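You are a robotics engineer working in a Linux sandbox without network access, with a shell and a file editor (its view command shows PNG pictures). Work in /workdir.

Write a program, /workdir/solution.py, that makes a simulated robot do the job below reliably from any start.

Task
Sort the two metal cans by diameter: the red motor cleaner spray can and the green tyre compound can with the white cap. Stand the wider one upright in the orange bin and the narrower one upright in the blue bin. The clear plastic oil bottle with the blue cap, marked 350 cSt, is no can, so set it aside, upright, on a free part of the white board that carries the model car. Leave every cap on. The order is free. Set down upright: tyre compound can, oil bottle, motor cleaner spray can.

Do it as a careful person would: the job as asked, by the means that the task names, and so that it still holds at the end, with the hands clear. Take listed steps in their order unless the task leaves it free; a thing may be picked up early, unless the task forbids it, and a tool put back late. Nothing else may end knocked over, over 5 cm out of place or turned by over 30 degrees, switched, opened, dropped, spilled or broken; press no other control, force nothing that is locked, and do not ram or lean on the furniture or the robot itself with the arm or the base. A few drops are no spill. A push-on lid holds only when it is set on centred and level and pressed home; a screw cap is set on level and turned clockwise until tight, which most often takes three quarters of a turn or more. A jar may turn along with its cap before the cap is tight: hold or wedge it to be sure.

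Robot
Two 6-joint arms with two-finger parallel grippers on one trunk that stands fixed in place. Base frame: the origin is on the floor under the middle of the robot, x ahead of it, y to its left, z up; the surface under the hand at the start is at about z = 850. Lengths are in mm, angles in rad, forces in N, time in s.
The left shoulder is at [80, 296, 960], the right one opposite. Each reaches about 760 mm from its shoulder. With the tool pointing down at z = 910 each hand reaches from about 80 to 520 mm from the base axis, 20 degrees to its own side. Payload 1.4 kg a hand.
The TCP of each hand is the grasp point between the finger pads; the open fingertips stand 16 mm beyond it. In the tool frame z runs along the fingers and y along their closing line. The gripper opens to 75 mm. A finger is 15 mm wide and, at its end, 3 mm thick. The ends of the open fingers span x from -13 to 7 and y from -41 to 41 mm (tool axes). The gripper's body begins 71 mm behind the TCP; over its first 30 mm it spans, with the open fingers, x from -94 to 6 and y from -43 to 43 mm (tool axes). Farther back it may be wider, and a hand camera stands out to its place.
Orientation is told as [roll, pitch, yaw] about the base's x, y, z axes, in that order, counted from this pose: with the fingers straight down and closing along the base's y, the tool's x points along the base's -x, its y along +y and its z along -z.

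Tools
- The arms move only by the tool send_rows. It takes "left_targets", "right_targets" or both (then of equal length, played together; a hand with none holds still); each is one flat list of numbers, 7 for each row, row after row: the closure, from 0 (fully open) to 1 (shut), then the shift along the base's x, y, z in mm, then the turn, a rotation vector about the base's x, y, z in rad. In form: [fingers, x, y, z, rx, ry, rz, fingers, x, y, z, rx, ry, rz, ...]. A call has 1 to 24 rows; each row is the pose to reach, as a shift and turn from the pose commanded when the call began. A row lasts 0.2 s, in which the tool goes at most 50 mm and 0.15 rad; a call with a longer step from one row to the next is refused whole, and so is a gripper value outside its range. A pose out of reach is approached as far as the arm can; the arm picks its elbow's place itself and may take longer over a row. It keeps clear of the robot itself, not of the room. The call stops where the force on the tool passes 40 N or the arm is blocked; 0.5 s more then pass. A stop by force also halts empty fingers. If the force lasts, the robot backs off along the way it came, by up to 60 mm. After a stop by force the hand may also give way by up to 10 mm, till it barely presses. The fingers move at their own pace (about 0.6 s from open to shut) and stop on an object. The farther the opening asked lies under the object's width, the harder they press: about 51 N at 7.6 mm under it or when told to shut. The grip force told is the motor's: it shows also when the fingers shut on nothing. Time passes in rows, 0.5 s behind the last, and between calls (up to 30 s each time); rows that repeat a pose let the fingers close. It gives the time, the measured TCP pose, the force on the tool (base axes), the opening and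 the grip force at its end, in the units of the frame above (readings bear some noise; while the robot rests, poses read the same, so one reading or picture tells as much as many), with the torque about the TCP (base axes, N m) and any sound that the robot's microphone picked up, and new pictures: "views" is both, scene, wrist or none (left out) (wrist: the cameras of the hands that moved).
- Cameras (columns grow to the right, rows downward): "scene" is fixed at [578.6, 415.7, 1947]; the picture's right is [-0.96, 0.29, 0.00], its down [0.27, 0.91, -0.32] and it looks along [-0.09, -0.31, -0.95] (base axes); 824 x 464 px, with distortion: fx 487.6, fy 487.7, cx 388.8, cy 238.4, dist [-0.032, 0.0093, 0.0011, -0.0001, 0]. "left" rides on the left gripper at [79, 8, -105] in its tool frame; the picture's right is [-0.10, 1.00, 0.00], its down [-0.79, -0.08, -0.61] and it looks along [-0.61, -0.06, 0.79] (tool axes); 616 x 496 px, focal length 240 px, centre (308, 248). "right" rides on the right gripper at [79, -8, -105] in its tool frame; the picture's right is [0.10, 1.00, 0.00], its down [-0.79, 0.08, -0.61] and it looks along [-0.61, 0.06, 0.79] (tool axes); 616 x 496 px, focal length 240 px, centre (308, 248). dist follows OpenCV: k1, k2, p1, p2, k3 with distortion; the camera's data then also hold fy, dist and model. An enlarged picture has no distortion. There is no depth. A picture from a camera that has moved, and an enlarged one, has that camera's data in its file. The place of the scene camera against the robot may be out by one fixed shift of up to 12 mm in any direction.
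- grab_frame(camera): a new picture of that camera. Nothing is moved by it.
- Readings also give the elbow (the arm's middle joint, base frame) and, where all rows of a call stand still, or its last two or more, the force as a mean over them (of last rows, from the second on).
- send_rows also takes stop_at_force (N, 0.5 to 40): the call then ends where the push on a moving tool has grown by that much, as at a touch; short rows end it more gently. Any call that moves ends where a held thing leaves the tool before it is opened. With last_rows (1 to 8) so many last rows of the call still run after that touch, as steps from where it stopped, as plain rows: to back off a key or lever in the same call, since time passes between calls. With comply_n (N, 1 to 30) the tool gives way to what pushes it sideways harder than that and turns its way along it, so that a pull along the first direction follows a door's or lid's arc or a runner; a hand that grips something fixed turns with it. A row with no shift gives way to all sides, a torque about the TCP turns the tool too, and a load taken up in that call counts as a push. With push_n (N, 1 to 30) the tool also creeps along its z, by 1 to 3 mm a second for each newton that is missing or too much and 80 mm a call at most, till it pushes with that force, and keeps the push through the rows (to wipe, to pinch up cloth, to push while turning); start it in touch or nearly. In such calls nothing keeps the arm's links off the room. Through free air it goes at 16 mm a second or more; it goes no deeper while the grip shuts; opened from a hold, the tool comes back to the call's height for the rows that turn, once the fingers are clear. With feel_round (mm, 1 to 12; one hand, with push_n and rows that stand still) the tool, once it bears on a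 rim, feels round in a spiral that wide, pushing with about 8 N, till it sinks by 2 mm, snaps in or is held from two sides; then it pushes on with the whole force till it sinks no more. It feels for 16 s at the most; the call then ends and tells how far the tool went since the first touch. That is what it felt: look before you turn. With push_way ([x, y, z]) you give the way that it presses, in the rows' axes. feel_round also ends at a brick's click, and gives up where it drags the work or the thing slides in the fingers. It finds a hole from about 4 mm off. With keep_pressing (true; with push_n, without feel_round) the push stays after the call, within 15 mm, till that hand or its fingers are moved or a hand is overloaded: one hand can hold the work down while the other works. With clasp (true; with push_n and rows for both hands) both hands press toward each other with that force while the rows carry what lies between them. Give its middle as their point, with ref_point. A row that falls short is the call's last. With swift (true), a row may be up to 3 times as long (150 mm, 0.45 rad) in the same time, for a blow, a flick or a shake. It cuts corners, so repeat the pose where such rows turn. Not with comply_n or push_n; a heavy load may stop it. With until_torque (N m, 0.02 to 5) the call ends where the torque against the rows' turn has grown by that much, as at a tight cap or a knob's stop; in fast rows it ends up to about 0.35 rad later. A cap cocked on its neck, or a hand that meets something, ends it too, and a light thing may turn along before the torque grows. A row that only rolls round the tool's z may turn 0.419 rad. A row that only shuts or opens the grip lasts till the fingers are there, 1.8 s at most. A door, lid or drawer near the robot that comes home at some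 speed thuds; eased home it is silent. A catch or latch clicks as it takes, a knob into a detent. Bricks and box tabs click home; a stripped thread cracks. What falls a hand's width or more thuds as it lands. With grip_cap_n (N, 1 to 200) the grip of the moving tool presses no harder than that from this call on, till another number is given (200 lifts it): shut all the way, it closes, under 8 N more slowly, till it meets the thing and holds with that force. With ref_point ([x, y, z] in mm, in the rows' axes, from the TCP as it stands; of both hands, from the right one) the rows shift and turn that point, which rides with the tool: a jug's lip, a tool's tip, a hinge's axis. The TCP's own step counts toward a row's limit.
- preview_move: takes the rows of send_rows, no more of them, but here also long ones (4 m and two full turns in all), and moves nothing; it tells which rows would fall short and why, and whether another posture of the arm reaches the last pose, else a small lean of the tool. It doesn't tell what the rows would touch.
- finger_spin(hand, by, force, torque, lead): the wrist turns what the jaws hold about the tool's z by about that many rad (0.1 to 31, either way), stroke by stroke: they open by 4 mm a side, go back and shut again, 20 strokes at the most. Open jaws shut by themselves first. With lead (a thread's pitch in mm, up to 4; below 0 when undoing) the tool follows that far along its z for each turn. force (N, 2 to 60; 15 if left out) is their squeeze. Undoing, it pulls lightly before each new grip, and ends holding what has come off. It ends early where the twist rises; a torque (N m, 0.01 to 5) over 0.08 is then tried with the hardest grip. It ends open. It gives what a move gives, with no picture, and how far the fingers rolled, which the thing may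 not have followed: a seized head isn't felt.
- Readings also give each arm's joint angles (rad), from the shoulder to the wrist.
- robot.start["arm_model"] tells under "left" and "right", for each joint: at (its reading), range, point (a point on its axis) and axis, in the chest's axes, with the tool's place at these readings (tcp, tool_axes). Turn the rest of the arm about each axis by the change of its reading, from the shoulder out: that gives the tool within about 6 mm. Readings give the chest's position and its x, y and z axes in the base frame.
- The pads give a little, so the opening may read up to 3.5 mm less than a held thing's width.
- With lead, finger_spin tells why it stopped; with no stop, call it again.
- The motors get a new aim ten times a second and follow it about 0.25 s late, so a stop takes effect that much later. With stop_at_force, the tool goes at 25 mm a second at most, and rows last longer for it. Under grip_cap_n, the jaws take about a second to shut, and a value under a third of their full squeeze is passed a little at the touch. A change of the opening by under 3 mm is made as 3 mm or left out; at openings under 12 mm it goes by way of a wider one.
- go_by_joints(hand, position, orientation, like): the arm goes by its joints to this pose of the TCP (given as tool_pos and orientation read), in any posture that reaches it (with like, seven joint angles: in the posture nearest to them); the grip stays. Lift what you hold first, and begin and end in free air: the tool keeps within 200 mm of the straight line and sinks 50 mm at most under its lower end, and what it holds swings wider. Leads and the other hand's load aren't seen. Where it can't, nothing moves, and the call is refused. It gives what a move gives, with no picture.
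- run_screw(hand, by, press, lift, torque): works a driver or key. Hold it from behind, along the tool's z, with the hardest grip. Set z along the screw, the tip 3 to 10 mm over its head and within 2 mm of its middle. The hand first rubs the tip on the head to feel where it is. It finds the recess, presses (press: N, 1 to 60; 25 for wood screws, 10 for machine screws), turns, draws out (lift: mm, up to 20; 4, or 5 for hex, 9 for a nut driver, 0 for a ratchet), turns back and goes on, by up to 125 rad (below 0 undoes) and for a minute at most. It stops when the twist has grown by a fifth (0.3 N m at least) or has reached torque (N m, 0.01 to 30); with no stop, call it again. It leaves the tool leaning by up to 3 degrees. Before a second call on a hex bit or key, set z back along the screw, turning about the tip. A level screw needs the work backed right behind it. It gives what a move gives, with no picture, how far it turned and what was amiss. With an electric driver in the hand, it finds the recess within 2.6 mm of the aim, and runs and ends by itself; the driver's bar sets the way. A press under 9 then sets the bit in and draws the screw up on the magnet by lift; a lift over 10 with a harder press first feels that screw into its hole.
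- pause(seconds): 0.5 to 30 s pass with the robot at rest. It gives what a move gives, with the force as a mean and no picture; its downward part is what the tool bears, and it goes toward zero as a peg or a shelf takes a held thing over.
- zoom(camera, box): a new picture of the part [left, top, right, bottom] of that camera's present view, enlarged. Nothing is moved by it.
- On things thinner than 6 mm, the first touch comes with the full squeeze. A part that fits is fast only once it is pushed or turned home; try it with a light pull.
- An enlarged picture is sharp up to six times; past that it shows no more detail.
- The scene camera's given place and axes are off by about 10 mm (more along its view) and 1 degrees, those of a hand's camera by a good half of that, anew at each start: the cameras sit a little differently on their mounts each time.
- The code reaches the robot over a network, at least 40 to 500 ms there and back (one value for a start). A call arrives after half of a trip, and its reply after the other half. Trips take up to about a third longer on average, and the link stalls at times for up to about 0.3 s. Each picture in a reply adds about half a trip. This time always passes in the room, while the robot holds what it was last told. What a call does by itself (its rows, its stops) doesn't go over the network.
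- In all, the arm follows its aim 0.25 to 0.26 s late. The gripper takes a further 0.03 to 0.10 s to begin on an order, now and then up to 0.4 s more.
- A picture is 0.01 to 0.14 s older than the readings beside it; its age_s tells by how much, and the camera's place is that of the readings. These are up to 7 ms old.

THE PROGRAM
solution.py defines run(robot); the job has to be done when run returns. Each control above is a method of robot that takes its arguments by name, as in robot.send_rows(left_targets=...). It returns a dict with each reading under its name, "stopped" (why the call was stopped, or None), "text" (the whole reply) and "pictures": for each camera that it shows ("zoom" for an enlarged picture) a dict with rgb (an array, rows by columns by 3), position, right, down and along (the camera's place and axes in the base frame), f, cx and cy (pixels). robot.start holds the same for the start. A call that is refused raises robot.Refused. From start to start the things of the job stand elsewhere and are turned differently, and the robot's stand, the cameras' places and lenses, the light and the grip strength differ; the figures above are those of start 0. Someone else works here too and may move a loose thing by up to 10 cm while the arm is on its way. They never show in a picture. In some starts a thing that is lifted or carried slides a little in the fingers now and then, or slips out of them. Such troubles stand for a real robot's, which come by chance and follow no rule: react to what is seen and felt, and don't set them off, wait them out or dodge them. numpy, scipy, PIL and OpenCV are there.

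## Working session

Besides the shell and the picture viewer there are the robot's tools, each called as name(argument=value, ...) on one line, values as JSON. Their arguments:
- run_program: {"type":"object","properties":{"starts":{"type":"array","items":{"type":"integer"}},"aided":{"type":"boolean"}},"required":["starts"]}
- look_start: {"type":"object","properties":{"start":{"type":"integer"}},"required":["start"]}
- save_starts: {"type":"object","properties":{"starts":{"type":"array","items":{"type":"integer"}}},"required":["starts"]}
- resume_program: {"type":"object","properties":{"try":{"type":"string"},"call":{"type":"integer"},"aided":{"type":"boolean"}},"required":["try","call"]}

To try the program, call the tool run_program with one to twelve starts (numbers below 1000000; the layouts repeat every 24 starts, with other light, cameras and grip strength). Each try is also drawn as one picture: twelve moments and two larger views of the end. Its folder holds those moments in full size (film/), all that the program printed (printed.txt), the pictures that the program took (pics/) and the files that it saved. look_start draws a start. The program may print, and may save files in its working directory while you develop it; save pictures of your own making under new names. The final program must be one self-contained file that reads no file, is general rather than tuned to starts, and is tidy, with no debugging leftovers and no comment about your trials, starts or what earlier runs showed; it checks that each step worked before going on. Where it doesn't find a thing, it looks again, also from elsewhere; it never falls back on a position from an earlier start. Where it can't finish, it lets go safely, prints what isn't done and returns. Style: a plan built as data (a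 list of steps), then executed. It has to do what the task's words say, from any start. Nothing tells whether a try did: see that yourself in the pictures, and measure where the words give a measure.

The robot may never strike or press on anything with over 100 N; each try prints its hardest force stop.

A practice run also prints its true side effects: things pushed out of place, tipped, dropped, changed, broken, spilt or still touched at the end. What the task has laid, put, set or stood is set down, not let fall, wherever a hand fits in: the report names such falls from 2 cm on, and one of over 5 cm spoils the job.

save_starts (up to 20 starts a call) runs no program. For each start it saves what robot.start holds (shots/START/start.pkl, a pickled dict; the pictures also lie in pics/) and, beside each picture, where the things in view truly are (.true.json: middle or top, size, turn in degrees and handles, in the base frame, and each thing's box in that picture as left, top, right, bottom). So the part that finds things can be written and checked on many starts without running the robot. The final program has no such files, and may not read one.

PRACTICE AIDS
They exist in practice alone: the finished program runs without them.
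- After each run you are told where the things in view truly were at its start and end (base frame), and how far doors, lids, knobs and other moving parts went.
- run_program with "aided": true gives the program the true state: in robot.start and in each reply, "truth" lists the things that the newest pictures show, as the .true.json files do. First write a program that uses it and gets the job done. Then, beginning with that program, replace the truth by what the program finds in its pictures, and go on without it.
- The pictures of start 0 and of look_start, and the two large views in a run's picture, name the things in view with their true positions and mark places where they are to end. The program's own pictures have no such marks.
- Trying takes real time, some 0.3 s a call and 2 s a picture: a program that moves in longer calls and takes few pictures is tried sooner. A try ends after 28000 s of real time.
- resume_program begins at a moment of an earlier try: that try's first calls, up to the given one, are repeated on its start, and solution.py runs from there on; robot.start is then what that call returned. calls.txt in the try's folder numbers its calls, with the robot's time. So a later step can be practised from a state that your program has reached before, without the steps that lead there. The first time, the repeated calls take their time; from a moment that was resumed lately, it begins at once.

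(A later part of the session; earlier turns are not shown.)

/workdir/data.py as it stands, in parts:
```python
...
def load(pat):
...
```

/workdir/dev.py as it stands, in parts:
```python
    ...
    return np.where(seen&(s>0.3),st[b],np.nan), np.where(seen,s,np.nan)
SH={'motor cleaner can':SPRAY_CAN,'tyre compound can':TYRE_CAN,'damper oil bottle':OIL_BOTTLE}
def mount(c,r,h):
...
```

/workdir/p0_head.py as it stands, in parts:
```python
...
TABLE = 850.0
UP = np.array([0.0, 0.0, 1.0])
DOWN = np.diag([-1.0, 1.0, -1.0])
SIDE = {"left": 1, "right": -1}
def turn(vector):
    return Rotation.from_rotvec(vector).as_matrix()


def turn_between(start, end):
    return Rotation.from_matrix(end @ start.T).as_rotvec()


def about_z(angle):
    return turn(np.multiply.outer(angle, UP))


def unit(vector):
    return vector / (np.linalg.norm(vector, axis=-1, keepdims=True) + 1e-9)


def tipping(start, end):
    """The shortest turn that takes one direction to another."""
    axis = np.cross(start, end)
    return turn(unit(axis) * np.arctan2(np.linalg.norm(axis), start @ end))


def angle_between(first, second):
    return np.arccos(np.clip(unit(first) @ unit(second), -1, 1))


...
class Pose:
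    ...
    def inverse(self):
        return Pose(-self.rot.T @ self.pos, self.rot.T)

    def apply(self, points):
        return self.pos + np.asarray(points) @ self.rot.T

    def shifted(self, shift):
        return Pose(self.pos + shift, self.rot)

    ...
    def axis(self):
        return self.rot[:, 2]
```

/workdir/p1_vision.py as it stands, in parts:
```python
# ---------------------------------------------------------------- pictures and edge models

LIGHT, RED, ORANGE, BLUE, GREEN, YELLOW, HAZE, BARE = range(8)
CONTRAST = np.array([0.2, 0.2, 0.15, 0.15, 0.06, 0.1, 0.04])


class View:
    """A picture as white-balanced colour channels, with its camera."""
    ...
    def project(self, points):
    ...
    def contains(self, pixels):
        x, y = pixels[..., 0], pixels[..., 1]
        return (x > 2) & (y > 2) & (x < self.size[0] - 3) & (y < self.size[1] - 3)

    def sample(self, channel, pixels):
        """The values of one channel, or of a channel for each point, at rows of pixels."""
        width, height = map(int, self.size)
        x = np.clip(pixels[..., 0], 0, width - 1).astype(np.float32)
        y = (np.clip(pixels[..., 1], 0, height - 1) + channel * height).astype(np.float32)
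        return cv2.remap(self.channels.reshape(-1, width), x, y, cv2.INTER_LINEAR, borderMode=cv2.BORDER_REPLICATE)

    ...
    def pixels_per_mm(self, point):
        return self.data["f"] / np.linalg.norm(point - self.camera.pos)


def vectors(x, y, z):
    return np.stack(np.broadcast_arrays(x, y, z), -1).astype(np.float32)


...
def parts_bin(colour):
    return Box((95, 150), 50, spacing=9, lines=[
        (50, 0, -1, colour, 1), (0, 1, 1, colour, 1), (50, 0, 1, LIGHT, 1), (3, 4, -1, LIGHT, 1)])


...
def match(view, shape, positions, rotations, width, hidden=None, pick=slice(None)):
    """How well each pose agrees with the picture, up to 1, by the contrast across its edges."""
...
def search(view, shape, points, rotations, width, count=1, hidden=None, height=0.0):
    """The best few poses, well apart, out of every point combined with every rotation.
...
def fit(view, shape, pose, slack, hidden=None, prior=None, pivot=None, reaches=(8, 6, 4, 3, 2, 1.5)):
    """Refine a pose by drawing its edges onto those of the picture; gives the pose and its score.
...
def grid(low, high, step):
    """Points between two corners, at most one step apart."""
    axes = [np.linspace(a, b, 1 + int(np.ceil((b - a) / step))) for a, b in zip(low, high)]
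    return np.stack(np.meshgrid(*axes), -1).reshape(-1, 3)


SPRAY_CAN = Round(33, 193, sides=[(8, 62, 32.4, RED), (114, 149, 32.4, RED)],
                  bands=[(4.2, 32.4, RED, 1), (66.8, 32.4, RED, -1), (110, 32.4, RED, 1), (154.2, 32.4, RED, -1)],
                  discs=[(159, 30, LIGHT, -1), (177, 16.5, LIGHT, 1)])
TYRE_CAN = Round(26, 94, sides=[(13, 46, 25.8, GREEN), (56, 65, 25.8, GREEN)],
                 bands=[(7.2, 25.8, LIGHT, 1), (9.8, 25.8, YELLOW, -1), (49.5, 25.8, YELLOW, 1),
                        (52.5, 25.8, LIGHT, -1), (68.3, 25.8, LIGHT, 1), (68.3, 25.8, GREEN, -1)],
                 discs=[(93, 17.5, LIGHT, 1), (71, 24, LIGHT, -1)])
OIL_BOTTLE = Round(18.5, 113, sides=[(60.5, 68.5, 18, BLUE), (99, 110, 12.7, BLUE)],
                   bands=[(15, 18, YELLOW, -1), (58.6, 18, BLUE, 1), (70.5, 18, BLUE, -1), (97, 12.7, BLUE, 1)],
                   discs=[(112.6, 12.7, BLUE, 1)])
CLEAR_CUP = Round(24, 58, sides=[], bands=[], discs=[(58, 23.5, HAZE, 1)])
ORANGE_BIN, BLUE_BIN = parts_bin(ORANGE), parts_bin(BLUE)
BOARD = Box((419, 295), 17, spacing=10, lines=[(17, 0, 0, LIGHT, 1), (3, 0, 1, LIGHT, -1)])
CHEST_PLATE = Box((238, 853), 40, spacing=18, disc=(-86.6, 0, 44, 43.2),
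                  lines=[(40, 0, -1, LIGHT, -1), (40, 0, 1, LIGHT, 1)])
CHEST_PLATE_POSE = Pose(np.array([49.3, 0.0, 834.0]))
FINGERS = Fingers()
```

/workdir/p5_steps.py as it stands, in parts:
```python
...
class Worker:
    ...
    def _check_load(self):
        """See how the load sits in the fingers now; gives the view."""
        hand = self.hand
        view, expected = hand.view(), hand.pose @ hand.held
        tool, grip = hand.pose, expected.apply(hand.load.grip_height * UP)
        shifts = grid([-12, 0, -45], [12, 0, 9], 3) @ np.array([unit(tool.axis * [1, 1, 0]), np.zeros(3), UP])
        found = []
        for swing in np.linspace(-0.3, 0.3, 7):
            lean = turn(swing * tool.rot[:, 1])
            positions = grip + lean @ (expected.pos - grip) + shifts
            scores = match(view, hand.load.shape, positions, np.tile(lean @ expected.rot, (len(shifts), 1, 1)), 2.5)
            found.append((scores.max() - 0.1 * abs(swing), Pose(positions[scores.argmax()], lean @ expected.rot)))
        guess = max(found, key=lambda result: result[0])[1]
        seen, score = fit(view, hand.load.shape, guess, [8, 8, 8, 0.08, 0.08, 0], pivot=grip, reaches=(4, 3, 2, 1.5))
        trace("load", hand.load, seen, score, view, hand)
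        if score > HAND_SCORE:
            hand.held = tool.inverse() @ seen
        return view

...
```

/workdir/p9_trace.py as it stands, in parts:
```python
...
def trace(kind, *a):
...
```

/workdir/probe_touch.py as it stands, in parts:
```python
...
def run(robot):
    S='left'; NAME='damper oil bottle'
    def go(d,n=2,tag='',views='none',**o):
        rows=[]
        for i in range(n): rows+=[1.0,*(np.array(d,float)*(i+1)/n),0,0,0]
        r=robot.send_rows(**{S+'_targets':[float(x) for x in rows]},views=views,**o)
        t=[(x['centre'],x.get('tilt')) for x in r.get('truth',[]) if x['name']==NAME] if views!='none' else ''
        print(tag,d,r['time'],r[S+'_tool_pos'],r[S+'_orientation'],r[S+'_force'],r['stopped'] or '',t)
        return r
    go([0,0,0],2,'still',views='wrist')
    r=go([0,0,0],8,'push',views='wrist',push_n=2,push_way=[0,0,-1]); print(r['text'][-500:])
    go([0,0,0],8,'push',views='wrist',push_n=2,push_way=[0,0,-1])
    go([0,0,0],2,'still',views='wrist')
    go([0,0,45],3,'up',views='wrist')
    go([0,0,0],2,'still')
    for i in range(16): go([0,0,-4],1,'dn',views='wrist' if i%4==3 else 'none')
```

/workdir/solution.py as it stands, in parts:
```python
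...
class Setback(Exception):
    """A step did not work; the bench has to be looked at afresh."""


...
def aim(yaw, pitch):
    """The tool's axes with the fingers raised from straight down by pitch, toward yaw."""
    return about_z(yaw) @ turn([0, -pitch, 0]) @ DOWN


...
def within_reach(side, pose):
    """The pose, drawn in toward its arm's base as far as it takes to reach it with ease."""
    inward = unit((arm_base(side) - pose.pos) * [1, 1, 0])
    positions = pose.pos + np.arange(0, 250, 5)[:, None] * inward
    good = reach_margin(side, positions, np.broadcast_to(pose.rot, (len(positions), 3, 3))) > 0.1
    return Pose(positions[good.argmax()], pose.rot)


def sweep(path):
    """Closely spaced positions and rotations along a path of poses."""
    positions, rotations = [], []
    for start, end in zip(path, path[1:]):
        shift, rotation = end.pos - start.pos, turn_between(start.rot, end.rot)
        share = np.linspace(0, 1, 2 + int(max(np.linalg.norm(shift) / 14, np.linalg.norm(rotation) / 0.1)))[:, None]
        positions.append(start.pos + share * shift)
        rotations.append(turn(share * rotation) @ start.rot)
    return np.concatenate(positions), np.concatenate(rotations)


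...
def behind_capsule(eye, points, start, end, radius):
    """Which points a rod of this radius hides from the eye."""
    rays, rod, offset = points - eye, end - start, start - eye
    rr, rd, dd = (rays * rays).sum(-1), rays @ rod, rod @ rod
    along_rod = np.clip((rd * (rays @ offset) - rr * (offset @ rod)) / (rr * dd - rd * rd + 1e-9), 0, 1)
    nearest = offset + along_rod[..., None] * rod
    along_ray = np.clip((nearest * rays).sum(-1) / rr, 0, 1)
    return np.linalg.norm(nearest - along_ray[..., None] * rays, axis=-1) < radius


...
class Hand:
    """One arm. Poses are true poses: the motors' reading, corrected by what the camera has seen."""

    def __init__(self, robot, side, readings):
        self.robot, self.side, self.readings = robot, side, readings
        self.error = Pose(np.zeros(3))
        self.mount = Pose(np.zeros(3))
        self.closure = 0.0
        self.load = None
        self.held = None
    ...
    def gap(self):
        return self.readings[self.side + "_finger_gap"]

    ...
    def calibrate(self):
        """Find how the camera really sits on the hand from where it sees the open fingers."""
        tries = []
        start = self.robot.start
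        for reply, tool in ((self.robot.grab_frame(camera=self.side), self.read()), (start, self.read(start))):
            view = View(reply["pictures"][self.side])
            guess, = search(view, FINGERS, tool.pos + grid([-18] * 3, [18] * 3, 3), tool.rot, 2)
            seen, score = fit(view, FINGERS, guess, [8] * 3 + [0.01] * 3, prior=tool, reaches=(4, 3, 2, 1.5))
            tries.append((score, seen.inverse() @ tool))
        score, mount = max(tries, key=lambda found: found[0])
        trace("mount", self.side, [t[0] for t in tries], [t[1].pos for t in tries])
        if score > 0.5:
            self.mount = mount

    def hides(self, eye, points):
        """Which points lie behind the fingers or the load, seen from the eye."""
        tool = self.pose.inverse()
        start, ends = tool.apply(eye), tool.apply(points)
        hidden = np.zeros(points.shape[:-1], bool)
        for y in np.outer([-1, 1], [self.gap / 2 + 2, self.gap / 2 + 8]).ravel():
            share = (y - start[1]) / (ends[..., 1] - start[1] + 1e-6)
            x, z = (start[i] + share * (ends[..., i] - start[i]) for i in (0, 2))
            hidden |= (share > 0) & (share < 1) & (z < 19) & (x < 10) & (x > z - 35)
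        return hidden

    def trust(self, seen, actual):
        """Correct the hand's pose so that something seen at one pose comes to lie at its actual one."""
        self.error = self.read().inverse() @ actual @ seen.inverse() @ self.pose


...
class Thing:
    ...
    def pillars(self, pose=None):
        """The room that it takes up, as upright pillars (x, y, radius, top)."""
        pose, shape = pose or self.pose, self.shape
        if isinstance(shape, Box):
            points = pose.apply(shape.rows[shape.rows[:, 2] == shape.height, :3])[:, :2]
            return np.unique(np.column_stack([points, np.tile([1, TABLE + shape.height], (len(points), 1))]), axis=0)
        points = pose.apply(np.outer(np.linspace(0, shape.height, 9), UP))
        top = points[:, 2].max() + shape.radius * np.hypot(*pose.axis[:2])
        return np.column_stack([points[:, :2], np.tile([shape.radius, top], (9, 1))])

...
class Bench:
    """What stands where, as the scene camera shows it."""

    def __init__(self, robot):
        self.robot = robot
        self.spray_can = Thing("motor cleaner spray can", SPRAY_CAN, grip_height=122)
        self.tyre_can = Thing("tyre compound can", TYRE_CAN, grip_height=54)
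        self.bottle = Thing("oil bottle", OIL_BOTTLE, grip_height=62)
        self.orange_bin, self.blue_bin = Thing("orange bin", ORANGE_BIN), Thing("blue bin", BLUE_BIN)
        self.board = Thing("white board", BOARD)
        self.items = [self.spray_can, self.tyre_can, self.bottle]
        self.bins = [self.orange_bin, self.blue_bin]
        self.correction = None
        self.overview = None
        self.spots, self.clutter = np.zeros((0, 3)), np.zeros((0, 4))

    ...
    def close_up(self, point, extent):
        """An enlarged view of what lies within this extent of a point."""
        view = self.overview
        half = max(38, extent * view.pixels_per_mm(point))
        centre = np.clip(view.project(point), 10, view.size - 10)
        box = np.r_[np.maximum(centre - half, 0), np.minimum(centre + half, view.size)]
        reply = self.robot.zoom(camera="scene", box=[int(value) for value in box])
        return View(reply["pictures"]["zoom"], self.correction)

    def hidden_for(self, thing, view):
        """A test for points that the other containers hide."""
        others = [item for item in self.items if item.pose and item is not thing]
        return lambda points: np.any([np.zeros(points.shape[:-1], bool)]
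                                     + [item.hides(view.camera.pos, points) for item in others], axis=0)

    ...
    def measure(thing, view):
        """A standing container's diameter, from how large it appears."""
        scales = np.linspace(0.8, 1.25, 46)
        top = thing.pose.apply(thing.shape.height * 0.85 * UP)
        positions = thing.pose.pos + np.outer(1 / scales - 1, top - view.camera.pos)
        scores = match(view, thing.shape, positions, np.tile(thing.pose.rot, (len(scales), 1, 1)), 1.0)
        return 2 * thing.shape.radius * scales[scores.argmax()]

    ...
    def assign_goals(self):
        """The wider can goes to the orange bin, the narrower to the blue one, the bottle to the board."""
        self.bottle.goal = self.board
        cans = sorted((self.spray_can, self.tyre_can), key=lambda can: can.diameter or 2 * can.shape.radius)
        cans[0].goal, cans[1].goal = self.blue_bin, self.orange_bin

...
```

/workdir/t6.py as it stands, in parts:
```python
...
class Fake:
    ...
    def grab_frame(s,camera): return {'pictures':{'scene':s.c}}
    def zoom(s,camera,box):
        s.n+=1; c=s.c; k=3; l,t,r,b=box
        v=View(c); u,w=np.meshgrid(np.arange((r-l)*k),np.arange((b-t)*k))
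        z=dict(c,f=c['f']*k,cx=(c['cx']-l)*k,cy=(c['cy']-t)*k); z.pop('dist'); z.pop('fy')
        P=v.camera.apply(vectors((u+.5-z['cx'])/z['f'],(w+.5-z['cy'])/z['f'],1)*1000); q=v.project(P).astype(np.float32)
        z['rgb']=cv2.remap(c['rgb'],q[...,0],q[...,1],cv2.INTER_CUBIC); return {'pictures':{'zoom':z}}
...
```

```bash
cd /workdir; cat > p2_arm.py <<'E'
# ---------------------------------------------------------------- reach and clearance

OPEN = 75.0
UPPER_ARM, FOREARM, FOREARM_BEND, WRIST_LINK = 264.0, 252.3, 0.24, 74.0
WRIST = np.array([-43.5, 0.0, -166.6])
SHOULDER_OUT, SHOULDER_HEIGHT = 20.0, 960.0
WANTED_CLEARANCE = 25.0
BLOCKED = 1000.0


class Setback(Exception):
    """A step did not work; the bench has to be looked at afresh."""


def arm_base(side):
    return np.array([60.0, 300.0 * SIDE[side], 0.0])


def bearing(side, point):
    away = point - arm_base(side)
    return np.arctan2(away[1], away[0])


def aim(yaw, pitch):
    """The tool's axes with the fingers raised from straight down by pitch, toward yaw."""
    return about_z(yaw) @ turn([0, -pitch, 0]) @ DOWN


def strain(side, positions, rotations):
    """The cost of each tool pose: it grows near the arm's limits and is BLOCKED beyond them."""
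    wrist = positions + rotations @ WRIST - arm_base(side)
    out = unit(wrist * [1, 1, 0])
    across = np.stack([-out[..., 1], out[..., 0], out[..., 2]], -1)
    along = rotations[..., 2]
    sway = np.abs(np.arcsin(np.clip((along * across).sum(-1), -1, 1)))
    pitch = np.arctan2((along * out).sum(-1), along[..., 2]) % (2 * np.pi)
    roll = np.abs(np.arctan2((rotations[..., 0] * across).sum(-1), (rotations[..., 1] * across).sum(-1)))
    ahead = (wrist * out).sum(-1) - SHOULDER_OUT - WRIST_LINK * np.sin(pitch)
    above = wrist[..., 2] - SHOULDER_HEIGHT - WRIST_LINK * np.cos(pitch)
    span = np.hypot(ahead, above)
    upper = np.arctan2(ahead, above) - np.arccos(
        np.clip((UPPER_ARM ** 2 + span ** 2 - FOREARM ** 2) / (2 * UPPER_ARM * span), -1, 1))
    fore = np.arctan2(ahead - UPPER_ARM * np.sin(upper), above - UPPER_ARM * np.cos(upper))
    margin = np.min([(UPPER_ARM + FOREARM - 8 - span) / 200, (span - 120) / 200, upper + 1.45,
                     1.48 - np.abs(pitch - fore - FOREARM_BEND), 1.48 - sway, 2.0 - roll], axis=0)
    return 3 * (sway + roll) + 600 * np.maximum(0.26 - margin, 0) ** 2 + BLOCKED * (margin < 0)


def within_reach(side, pose):
    """The pose, drawn in toward its arm's base as far as it takes to reach it with ease."""
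    steps = np.arange(0, 250, 5)
    positions = pose.pos + np.outer(steps, unit((arm_base(side) - pose.pos) * [1, 1, 0]))
    costs = strain(side, positions, np.broadcast_to(pose.rot, (len(steps), 3, 3))) + 0.4 * steps
    return Pose(positions[costs.argmin()], pose.rot)


def sweep(path):
    """Closely spaced positions and rotations along a path of poses."""
    positions, rotations = [], []
    for start, end in zip(path, path[1:]):
        shift, rotation = end.pos - start.pos, turn_between(start.rot, end.rot)
        share = np.linspace(0, 1, 2 + int(max(np.linalg.norm(shift) / 14, np.linalg.norm(rotation) / 0.1)))[:, None]
        positions.append(start.pos + share * shift)
        rotations.append(turn(share * rotation) @ start.rot)
    return np.concatenate(positions), np.concatenate(rotations)


def hand_balls(gap):
    """The hand as balls (x, y, z, radius, is a finger) in the tool frame."""
    finger = [(2, 2, 11, 4), (-8, 2, 11, 4), (1, 3, -3, 5), (-16, 3, -5, 5), (-2, 7, -22, 8), (-28, 6, -24, 8),
              (-5, 11, -46, 13), (-35, 10, -48, 13), (-62, 6, -48, 10), (-85, 6, -60, 10)]
    balls = [(x, s * (gap / 2 + y), z, r, 1) for x, y, z, r in finger for s in (-1, 1)]
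    balls += [(x, y, -84, 18, 0) for x in (-10, -45, -80) for y in (-30, 0, 30)]
    balls += [(-44, 0, z, r, 0) for z, r in ((-120, 35), (-165, 35), (-205, 42), (-245, 45))]
    balls += [(-100, 0, -166, 35, 0), (20, 0, -110, 8, 0), (50, 0, -110, 8, 0), (85, 0, -113, 19, 0)]
    return np.array(balls, float)


def loaded_balls(shape, held):
    """The hand and the skin of what it holds, as balls."""
    angle, z = np.meshgrid(np.arange(10) * np.pi / 5, np.linspace(0, shape.height - 25, 5))
    points = held.apply(vectors(shape.radius * np.cos(angle), shape.radius * np.sin(angle), z).reshape(-1, 3))
    return np.vstack([hand_balls(2 * shape.radius), np.column_stack([points, np.tile([1, 0], (len(points), 1))])])


@dataclass
class Room:
    """What is in the way: upright pillars (x, y, radius, top), and a floor for all but the fingers."""

    pillars: np.ndarray
    floor: float

    def clearance(self, side, path, balls):
        """The least gap that the balls keep on a path of tool poses; -100 where it is out of reach."""
        positions, rotations = sweep(path)
        if strain(side, positions[1:], rotations[1:]).max() >= BLOCKED:
            return -100.0
        centres = positions[:, None] + balls[:, :3] @ rotations.transpose(0, 2, 1)
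        bottoms = centres[..., 2] - balls[:, 3]
        gap = min(WANTED_CLEARANCE, (bottoms - np.where(balls[:, 4] > 0, TABLE + 3, self.floor)).min())
        radii = np.broadcast_to(balls[:, 3], bottoms.shape)
        for top in np.unique(self.pillars[:, 3]):
            group, low = self.pillars[self.pillars[:, 3] == top], bottoms < top + WANTED_CLEARANCE
            if low.any():
                beside = (cdist(centres[low][:, :2], group[:, :2]) - group[:, 2]).min(1)
                above = centres[low][:, 2] - top
                apart = np.where((beside > 0) & (above > 0), np.hypot(beside, above), np.maximum(beside, above))
                gap = min(gap, (apart - radii[low]).min())
        return gap

    def cost(self, side, path, balls):
        gap = self.clearance(side, path, balls)
        return (WANTED_CLEARANCE - gap) ** 2 / 30 + BLOCKED * (gap < -2)

    def route(self, side, start, goal, balls):
        """The lowest clear way from start to goal, as waypoints.

        It rises, crosses, if need be on a curve, and comes down.
        """
        best, widest = [goal], -np.inf
        lowest = max(start.pos[2], goal.pos[2])
        attainable = min(self.clearance(side, [end, end], balls) for end in (start, goal))
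        for height in np.arange(lowest, max(lowest + 1, 1260), 25):
            up, over = (within_reach(side, Pose(np.r_[end.pos[:2], height], end.rot)) for end in (start, goal))
            middle = Pose((up.pos + over.pos) / 2, turn(turn_between(up.rot, over.rot) / 2) @ up.rot)
            inward = unit((arm_base(side) - middle.pos) * [1, 1, 0])
            for detour in ([], [middle.shifted(70 * inward)], [middle.shifted(-70 * inward)]):
                path = [up, *detour, over, goal] if height > lowest else [*detour, goal]
                gap = self.clearance(side, [start] + path, balls)
                if gap > widest + 2:
                    best, widest = path, gap
                if gap > max(attainable, 0) - 3:
                    return path
        return best


def behind_capsule(eye, points, start, end, radius):
    """Which points a rod of this radius hides from the eye."""
    rays, rod, offset = points - eye, end - start, start - eye
    rr, rd, dd = (rays * rays).sum(-1), rays @ rod, rod @ rod
    along_rod = np.clip((rd * (rays @ offset) - rr * (offset @ rod)) / (rr * dd - rd * rd + 1e-9), 0, 1)
    nearest = offset + along_rod[..., None] * rod
    along_ray = np.clip((nearest * rays).sum(-1) / rr, 0, 1)
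    return np.linalg.norm(nearest - along_ray[..., None] * rays, axis=-1) < radius


# ---------------------------------------------------------------- the hands


class Hand:
    """One arm. Poses are true poses: the motors' reading, corrected by what the camera has seen."""

    def __init__(self, robot, side, readings):
        self.robot, self.side, self.readings = robot, side, readings
        self.error = Pose(np.zeros(3))
        self.mount = Pose(np.zeros(3))
        self.closure = 0.0
        self.load = None
        self.held = None
        self.rest = Pose(arm_base(side) + [110, 240 * SIDE[side], 1130], aim(1.14 * SIDE[side], 0.7))

    def read(self, readings=None):
        readings = readings or self.readings
        rot = Rotation.from_euler("xyz", readings[self.side + "_orientation"]).as_matrix() @ DOWN
        return Pose(np.array(readings[self.side + "_tool_pos"], float), rot)

    @property
    def pose(self):
        return self.read() @ self.error

    @property
    def load_pose(self):
        return self.pose @ self.held

    @property
    def gap(self):
        return self.readings[self.side + "_finger_gap"]

    def balls(self):
        return loaded_balls(self.load.shape, self.held) if self.load else hand_balls(self.gap)

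    def send(self, rows, **options):
        """Play rows of shifts and turns; a stop or a lost load is a Setback."""
        targets = [float(value) for row in rows for value in (self.closure, *row)]
        reply = self.robot.send_rows(**{self.side + "_targets": targets}, views="none", **options)
        self.readings.update(reply)
        trace("send", self, reply)
        if self.load and self.gap < 8:
            name, self.load = self.load.name, None
            raise Setback(f"the {name} slipped out of the hand")
        if reply["stopped"]:
            raise Setback(reply["stopped"])

    def change_to(self, target):
        """The shift and the turn that take the hand to a pose."""
        start, end = self.read(), target @ self.error.inverse()
        return np.r_[end.pos - start.pos, turn_between(start.rot, end.rot)]

    def move(self, target, step=35.0, tolerance=10.0):
        """Go straight to a pose in eased rows, and make up for the joints' friction."""
        for _ in range(3):
            change = self.change_to(target)
            count = int(np.ceil(max(np.linalg.norm(change[:3]), 320 * np.linalg.norm(change[3:]), 1) / step))
            shares = np.cumsum([0, 0.5] + [1.0] * (count - 1) + [0.5]) / count
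            for first in range(0, count + 1, 24):
                self.send(np.outer(shares[first + 1:first + 25] - shares[first], change))
            if np.linalg.norm(self.pose.pos - target.pos) < tolerance:
                break

    def follow(self, path, step=35.0):
        for waypoint in path:
            change = self.change_to(waypoint)
            if np.linalg.norm(change[:3]) > 6 or np.linalg.norm(change[3:]) > 0.04:
                self.move(waypoint, step)

    def sink(self, rows, change=np.zeros(6)):
        """Creep down until the load bears on something, making a small change of pose; gives how far it sank."""
        height = self.pose.pos[2]
        shares = np.minimum(np.arange(1, rows + 1) / 4, 1)
        self.send(np.outer(shares, change), push_n=2, push_way=[0, 0, -1])
        return height - self.pose.pos[2]

    def set_gap(self, gap):
        self.closure = float(np.clip(1 - gap / OPEN, 0, 1))
        self.send(np.zeros((4, 6)))

    def view(self):
        reply = self.robot.grab_frame(camera=self.side)
        trace("truth", reply)
        return View(reply["pictures"][self.side], self.pose @ self.mount @ self.read().inverse())

    def calibrate(self):
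        """Find how the camera really sits on the hand from where it sees the open fingers."""
        tries = []
        start = self.robot.start
        for reply, tool in ((self.robot.grab_frame(camera=self.side), self.read()), (start, self.read(start))):
            view = View(reply["pictures"][self.side])
            guess, = search(view, FINGERS, tool.pos + grid([-18] * 3, [18] * 3, 3), tool.rot, 2)
            seen, score = fit(view, FINGERS, guess, [8] * 3 + [0.01] * 3, prior=tool, reaches=(4, 3, 2, 1.5))
            tries.append((score, seen.inverse() @ tool))
        score, mount = max(tries, key=lambda found: found[0])
        trace("mount", self.side, [t[0] for t in tries], [t[1].pos for t in tries])
        if score > 0.5:
            self.mount = mount

    def hides(self, eye, points):
        """Which points lie behind the fingers or the load, seen from the eye."""
        tool = self.pose.inverse()
        start, ends = tool.apply(eye), tool.apply(points)
        hidden = self.load.hides(eye, points, self.load_pose) if self.load else False
        for y in np.outer([-1, 1], [self.gap / 2 + 2, self.gap / 2 + 8]).ravel():
            share = (y - start[1]) / (ends[..., 1] - start[1] + 1e-6)
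            x, z = (start[i] + share * (ends[..., i] - start[i]) for i in (0, 2))
            hidden |= (share > 0) & (share < 1) & (z < 19) & (x < 10) & (x > z - 35)
        return hidden

    def trust(self, seen, actual):
        """Correct the hand's pose so that something seen at one pose comes to lie at its actual one."""
        self.error = self.read().inverse() @ actual @ seen.inverse() @ self.pose

    def check_load(self):
        """See how the load sits in the fingers now; gives the view."""
        view, shape = self.view(), self.load.shape
        tool, expected = self.pose, self.load_pose
        closing = tool.rot[:, 1]
        shifts = grid([-12, 0, -45], [12, 0, 12], 3) @ np.array([np.cross(closing, expected.axis), closing, expected.axis])
        found = []
        for swing in np.linspace(-0.4, 0.4, 9):
            lean = turn(swing * closing)
            positions = tool.pos + (expected.pos - tool.pos + shifts) @ lean.T
            scores = match(view, shape, positions, np.tile(lean @ expected.rot, (len(shifts), 1, 1)), 2.5)
            found.append((scores.max() - 0.1 * abs(swing), Pose(positions[scores.argmax()], lean @ expected.rot)))
        guess = max(found, key=lambda result: result[0])[1]
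        seen, score = fit(view, shape, guess, [8, 8, 8, 0.08, 0.08, 0.08], pivot=tool.pos, reaches=(4, 3, 2, 1.5))
        trace("load", self.load, seen, score, view, self)
        if score > GOOD_FIT:
            self.held = tool.inverse() @ Pose(seen.pos, tipping(expected.axis, seen.axis) @ expected.rot)
        return view


E
cat > p3_bench.py <<'E'
# ---------------------------------------------------------------- the bench

WORK_AREA = ([285, -660, TABLE], [740, 660, TABLE])
BARE_AREA = ([300, -640, TABLE], [530, 640, TABLE])
BOARD_AREA = ([620, -450, TABLE], [950, 450, TABLE])
BIN_FLOOR = 3.0
SMALL_THINGS_TOP = TABLE + 48
CAR_TOP = TABLE + 85


@dataclass(eq=False)
class Thing:
    name: str
    shape: object
    colour: int
    grip_height: float = 0.0
    pose: Pose = None
    diameter: float = 0.0
    goal: "Thing" = None
    set_down: bool = False
    attempts: int = 0

    @property
    def standing(self):
        return angle_between(self.pose.axis, UP) < 0.25

    @property
    def middle(self):
        return self.pose.apply(self.shape.height / 2 * UP)

    def covers(self, point, inset=0.0):
        """Whether a point is within a box's outline."""
        return bool(self.pose and (np.abs(self.pose.inverse().apply(point)[:2]) < self.shape.half - inset).all())

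    def pillars(self, pose=None):
        """The room that it takes up, as upright pillars (x, y, radius, top)."""
        pose, shape = pose or self.pose, self.shape
        if isinstance(shape, Box):
            points = pose.apply(shape.rows[shape.rows[:, 2] == shape.height, :3])[:, :2]
            return np.unique(np.column_stack([points, np.tile([1, TABLE + shape.height], (len(points), 1))]), axis=0)
        points = pose.apply(np.outer(np.linspace(0, shape.height, 9), UP))
        top = points[:, 2].max() + shape.radius * np.hypot(*pose.axis[:2])
        return np.column_stack([points[:, :2], np.tile([shape.radius, top], (9, 1))])

    def hides(self, eye, points, pose=None):
        pose, shape = pose or self.pose, self.shape
        ends = pose.apply(np.outer([0.4 * shape.radius, shape.height - shape.radius], UP))
        return behind_capsule(eye, points, *ends, shape.radius + 3)


class Bench:
    """What stands where, as the scene camera shows it."""

    def __init__(self, robot):
        self.robot = robot
        self.spray_can = Thing("motor cleaner spray can", SPRAY_CAN, RED, grip_height=122)
        self.tyre_can = Thing("tyre compound can", TYRE_CAN, GREEN, grip_height=54)
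        self.bottle = Thing("oil bottle", OIL_BOTTLE, BLUE, grip_height=64)
        self.orange_bin, self.blue_bin = Thing("orange bin", ORANGE_BIN, ORANGE), Thing("blue bin", BLUE_BIN, BLUE)
        self.board = Thing("white board", BOARD, LIGHT)
        self.items = [self.spray_can, self.tyre_can, self.bottle]
        self.bins = [self.orange_bin, self.blue_bin]
        self.correction = None
        self.overview = None
        self.board_spots = []
        self.clutter, self.cups = np.zeros((0, 4)), np.zeros((0, 4))

    def room(self, without=None, poses=None, floor=SMALL_THINGS_TOP):
        """Everything in the way, with one thing left out and some at other poses."""
        things = [thing for thing in self.items + self.bins if thing.pose and thing is not without]
        pillars = [thing.pillars((poses or {}).get(thing)) for thing in things]
        return Room(np.vstack([self.clutter, self.cups] + pillars), floor)

    def support(self, point):
        """The height of what a thing at this point rests on."""
        if self.board.covers(point):
            return TABLE + BOARD.height
        return TABLE + BIN_FLOOR * any(parts_bin.covers(point) for parts_bin in self.bins)

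    def hidden_for(self, thing, view):
        """A test for points that the other containers hide."""
        others = [item for item in self.items if item.pose and item is not thing]
        return lambda points: np.any([np.zeros(points.shape[:-1], bool)]
                                     + [item.hides(view.camera.pos, points) for item in others], axis=0)

    def take_overview(self):
        """A new picture from the scene camera, whose place is checked against the robot's chest plate."""
        reply = self.robot.grab_frame(camera="scene")
        picture = reply["pictures"]["scene"]
        trace("truth", reply)
        if self.correction is None:
            view, plate = View(picture), CHEST_PLATE_POSE
            guess, = search(view, CHEST_PLATE, plate.pos + grid([-80, -80, 0], [80, 80, 0], 4), plate.rot, 6)
            seen, score = fit(view, CHEST_PLATE, guess, [9, 9, 14] + [0.017] * 3, prior=plate,
                              pivot=view.camera.pos, reaches=(20, 15, 10, 8, 6, 4, 3))
            trace("plate", score, seen.pos - plate.pos)
            self.correction = plate @ seen.inverse() if score > GOOD_FIT else Pose(np.zeros(3))
        self.overview = View(picture, self.correction)

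    def close_up(self, point, extent):
        """An enlarged view of what lies within this extent of a point."""
        view = self.overview
        half = max(38, extent * view.pixels_per_mm(point))
        centre = np.clip(view.project(point), 10, view.size - 10)
        box = np.r_[np.maximum(centre - half, 0), np.minimum(centre + half, view.size)]
        reply = self.robot.zoom(camera="scene", box=[int(value) for value in box])
        return View(reply["pictures"]["zoom"], self.correction)

    def guesses(self, thing, view):
        """Where a thing may be: where it was, then the best matches in the view, standing and then tipped."""
        shape = thing.shape
        if thing.pose:
            yield thing.pose
        if thing is self.board:
            yield from search(view, shape, grid(*BOARD_AREA, 12), about_z(np.linspace(-0.3, 0.3, 11)), 10, count=2)
            return
        points = grid(*WORK_AREA, 3 if thing in self.items else 7)
        for other in self.items:
            if thing in self.items and other is not thing and other.pose:
                points = points[np.linalg.norm((points - other.middle)[:, :2], axis=1) > 30]
        tint = view.tint(thing.colour, points + 0.6 * shape.height * UP, 0.7 * shape.radius + 15)
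        turns = np.eye(3) if thing in self.items else about_z(np.arange(16) * np.pi / 16)
        yield from search(view, shape, points[tint >= np.percentile(tint, 80)], turns, 3 if thing in self.items else 6, 3)
        if thing in self.items:
            tint = view.tint(thing.colour, points + shape.radius * UP, shape.height / 2)
            points = points[tint >= np.percentile(tint, 90)]
            for tilt, count in ((np.pi / 2, 3), (1.05, 1), (0.5, 1)):
                rise = shape.radius * np.sin(tilt) + shape.height / 2 * np.cos(tilt)
                turns = about_z(np.arange(32) * np.pi / 16) @ turn([0, tilt, 0])
                yield from search(view, shape, points + rise * UP, turns, 3, count, height=shape.height / 2)

    def inspect(self, thing, guess, view):
        """Fit a thing near a guessed pose; gives the pose and its score."""
        shape, hidden = thing.shape, None
        middle = guess.apply(shape.height / 2 * UP)
        turns = about_z(np.linspace(-0.15, 0.15, 5)) @ guess.rot
        if thing is self.board:
            turns, slack = about_z(np.linspace(-0.03, 0.03, 5)) @ guess.rot, [10, 10, 1, 0.005, 0.005, 0.1]
        elif thing in self.bins:
            hidden, slack = self.hidden_for(thing, view), [10, 10, 1, 0.01, 0.01, 0.2]
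        else:
            sine, cosine = np.hypot(*guess.axis[:2]), abs(guess.axis[2])
            middle[2] = self.support(middle) + shape.radius * sine + shape.height / 2 * cosine
            lean = 0.035 if sine < 0.25 else 0.02 + 0.3 * cosine
            turns, slack = (np.eye(3) if sine < 0.25 else turns), [10, 10, 1 + 15 * sine * cosine, lean, lean, 0.2 * sine]
        points = middle + grid([-20, -20, 0], [20, 20, 0], 2 if thing in self.items else 4)
        guess, = search(view, shape, points, turns, 2.5 if thing in self.items else 4, 1, hidden, shape.height / 2)
        pivot = guess.pos if guess.axis[2] > 0.97 else guess.apply(shape.height / 2 * UP)
        pose, score = fit(view, shape, guess, slack, hidden, pivot=pivot, reaches=(6, 4, 3, 2, 1.5))
        trace("inspect", thing.name, pose.pos, pose.axis, score)
        return pose, score

    def find(self, thing, hand_view=None):
        """Look for a thing in the overview and in close-ups of it, or else in a hand's view."""
        shape = thing.shape
        best = (None, GOOD_FIT, None)
        for guess in self.guesses(thing, hand_view or self.overview):
            view = hand_view or self.close_up(guess.apply(shape.height / 2 * UP), max(shape.radius, shape.height / 3) + 55)
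            pose, score = self.inspect(thing, guess, view)
            best = max(best, (pose, score, view), key=lambda result: result[1])
            stayed = guess is thing.pose and np.linalg.norm(pose.pos - guess.pos) < 12
            if best[1] > (GOOD_FIT + 0.05 if stayed else SURE_FIT):
                break
        thing.pose, _, view = best
        if thing in self.items and thing.pose and thing.standing and not thing.diameter:
            thing.diameter = self.measure(thing, view)

    @staticmethod
    def measure(thing, view):
        """A standing container's diameter, from how large it appears."""
        scales = np.linspace(0.8, 1.25, 46)
        top = thing.pose.apply(thing.shape.height * 0.85 * UP)
        positions = thing.pose.pos + np.outer(1 / scales - 1, top - view.camera.pos)
        scores = match(view, thing.shape, positions, np.tile(thing.pose.rot, (len(scales), 1, 1)), 1.0)
        return 2 * thing.shape.radius * scales[scores.argmax()]

    def map_cups(self):
        """Note whatever looks like a clear cup on the bare part of the bench."""
        view, points = self.overview, grid(*BARE_AREA, 3)
        points = points[view.tint(BARE, points + CLEAR_CUP.height * UP, CLEAR_CUP.radius + 4) > 0.85]
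        for pose in search(view, CLEAR_CUP, points, np.eye(3), 3, count=3) if len(points) else []:
            known = (np.linalg.norm(self.cups[:, :2] - pose.pos[:2], axis=1) < 10).any()
            if not known and match(view, CLEAR_CUP, pose.pos[None], pose.rot[None], 3)[0] > SURE_FIT:
                self.cups = np.vstack([self.cups, [*pose.pos[:2], CLEAR_CUP.radius, TABLE + CLEAR_CUP.height]])
        trace("cups", self.cups[:, :2].round().tolist())

    def map_board(self):
        """Note what stands on the board, and the free spots on it that are nearest to the robot."""
        pose, cell = self.board.pose, 3.0
        view = self.close_up(pose.apply([-70, 0, BOARD.height]), 230)
        x, y = np.meshgrid(*(np.arange(-half + 4, half - 3, cell) for half in BOARD.half), indexing="ij")
        points = pose.apply(vectors(x, y, BOARD.height))
        pixels = view.project(points)
        light, shown = view.sample(LIGHT, pixels), view.contains(pixels)
        coloured = np.max([view.sample(channel, pixels) for channel in (RED, BLUE, YELLOW)], axis=0) > 0.2
        free = shown & ~coloured & (light > 0.68 * np.percentile(light[shown], 85))
        taken = ndimage.binary_opening(~free, np.ones((2, 2)))
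        known = self.hidden_for(None, view)(points)
        self.clutter = np.array([(*point[:2], 4, CAR_TOP) for point in points[::2, ::2][(taken & ~known)[::2, ::2]]]).reshape(-1, 4)
        if self.bottle.pose:
            taken &= ~self.bottle.hides(view.camera.pos, points)
        space = ndimage.distance_transform_edt(np.pad(~taken, 1))[1:-1, 1:-1] * cell
        peaks = (space > 30) & (space >= np.minimum(ndimage.maximum_filter(space, (1, 15)), 42))
        self.board_spots = []
        for spot in points[peaks][np.argsort(points[peaks][:, 0] - 2 * np.minimum(space[peaks], 42))]:
            if len(self.board_spots) < 8 and all(np.linalg.norm(spot - other) > 22 for other in self.board_spots):
                self.board_spots.append(spot)
        trace("spots", np.array(self.board_spots))

    def free_spots(self, item, space):
        """Points on the bare part of the bench that have this much space round them."""
        points, pillars = grid([350, -500, TABLE], [490, 500, TABLE], 45), self.room(without=item).pillars
        apart = (cdist(points[:, :2], pillars[:, :2]) - pillars[:, 2]).min(1, initial=np.inf)
        return [point for point in points[apart > space] if self.support(point) == TABLE]

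    def survey(self):
        self.take_overview()
        for thing in [self.board] + self.items + self.bins:
            self.find(thing)
        self.map_cups()
        if self.board.pose:
            self.map_board()

    def missing(self):
        return [thing for thing in [self.board] + self.items + self.bins if thing.pose is None]

    def assign_goals(self):
        """The wider can goes to the orange bin, the narrower to the blue one, the bottle to the board."""
        narrower, wider = sorted((self.spray_can, self.tyre_can), key=lambda can: can.diameter or 2 * can.shape.radius)
        wider.goal, narrower.goal, self.bottle.goal = self.orange_bin, self.blue_bin, self.board

    def in_place(self, item):
        """Whether a container is seen standing in or on its goal."""
        inset = item.shape.radius - (0 if item.goal is self.board else 6)
        return bool(item.pose and item.goal and item.standing and item.goal.covers(item.pose.pos, inset))


E
python3 - <<'E'
s=open('/workdir/p1_vision.py').read()
s=s.replace('''CONTRAST = np.array([0.2, 0.2, 0.15, 0.15, 0.06, 0.1, 0.04])
''','''CONTRAST = np.array([0.2, 0.2, 0.15, 0.15, 0.06, 0.1, 0.04])
WEAK_FIT, GOOD_FIT, SURE_FIT = 0.22, 0.34, 0.47
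''')
open('/workdir/p1_vision.py','w').write(s)
E
```

```text
(no output)
```

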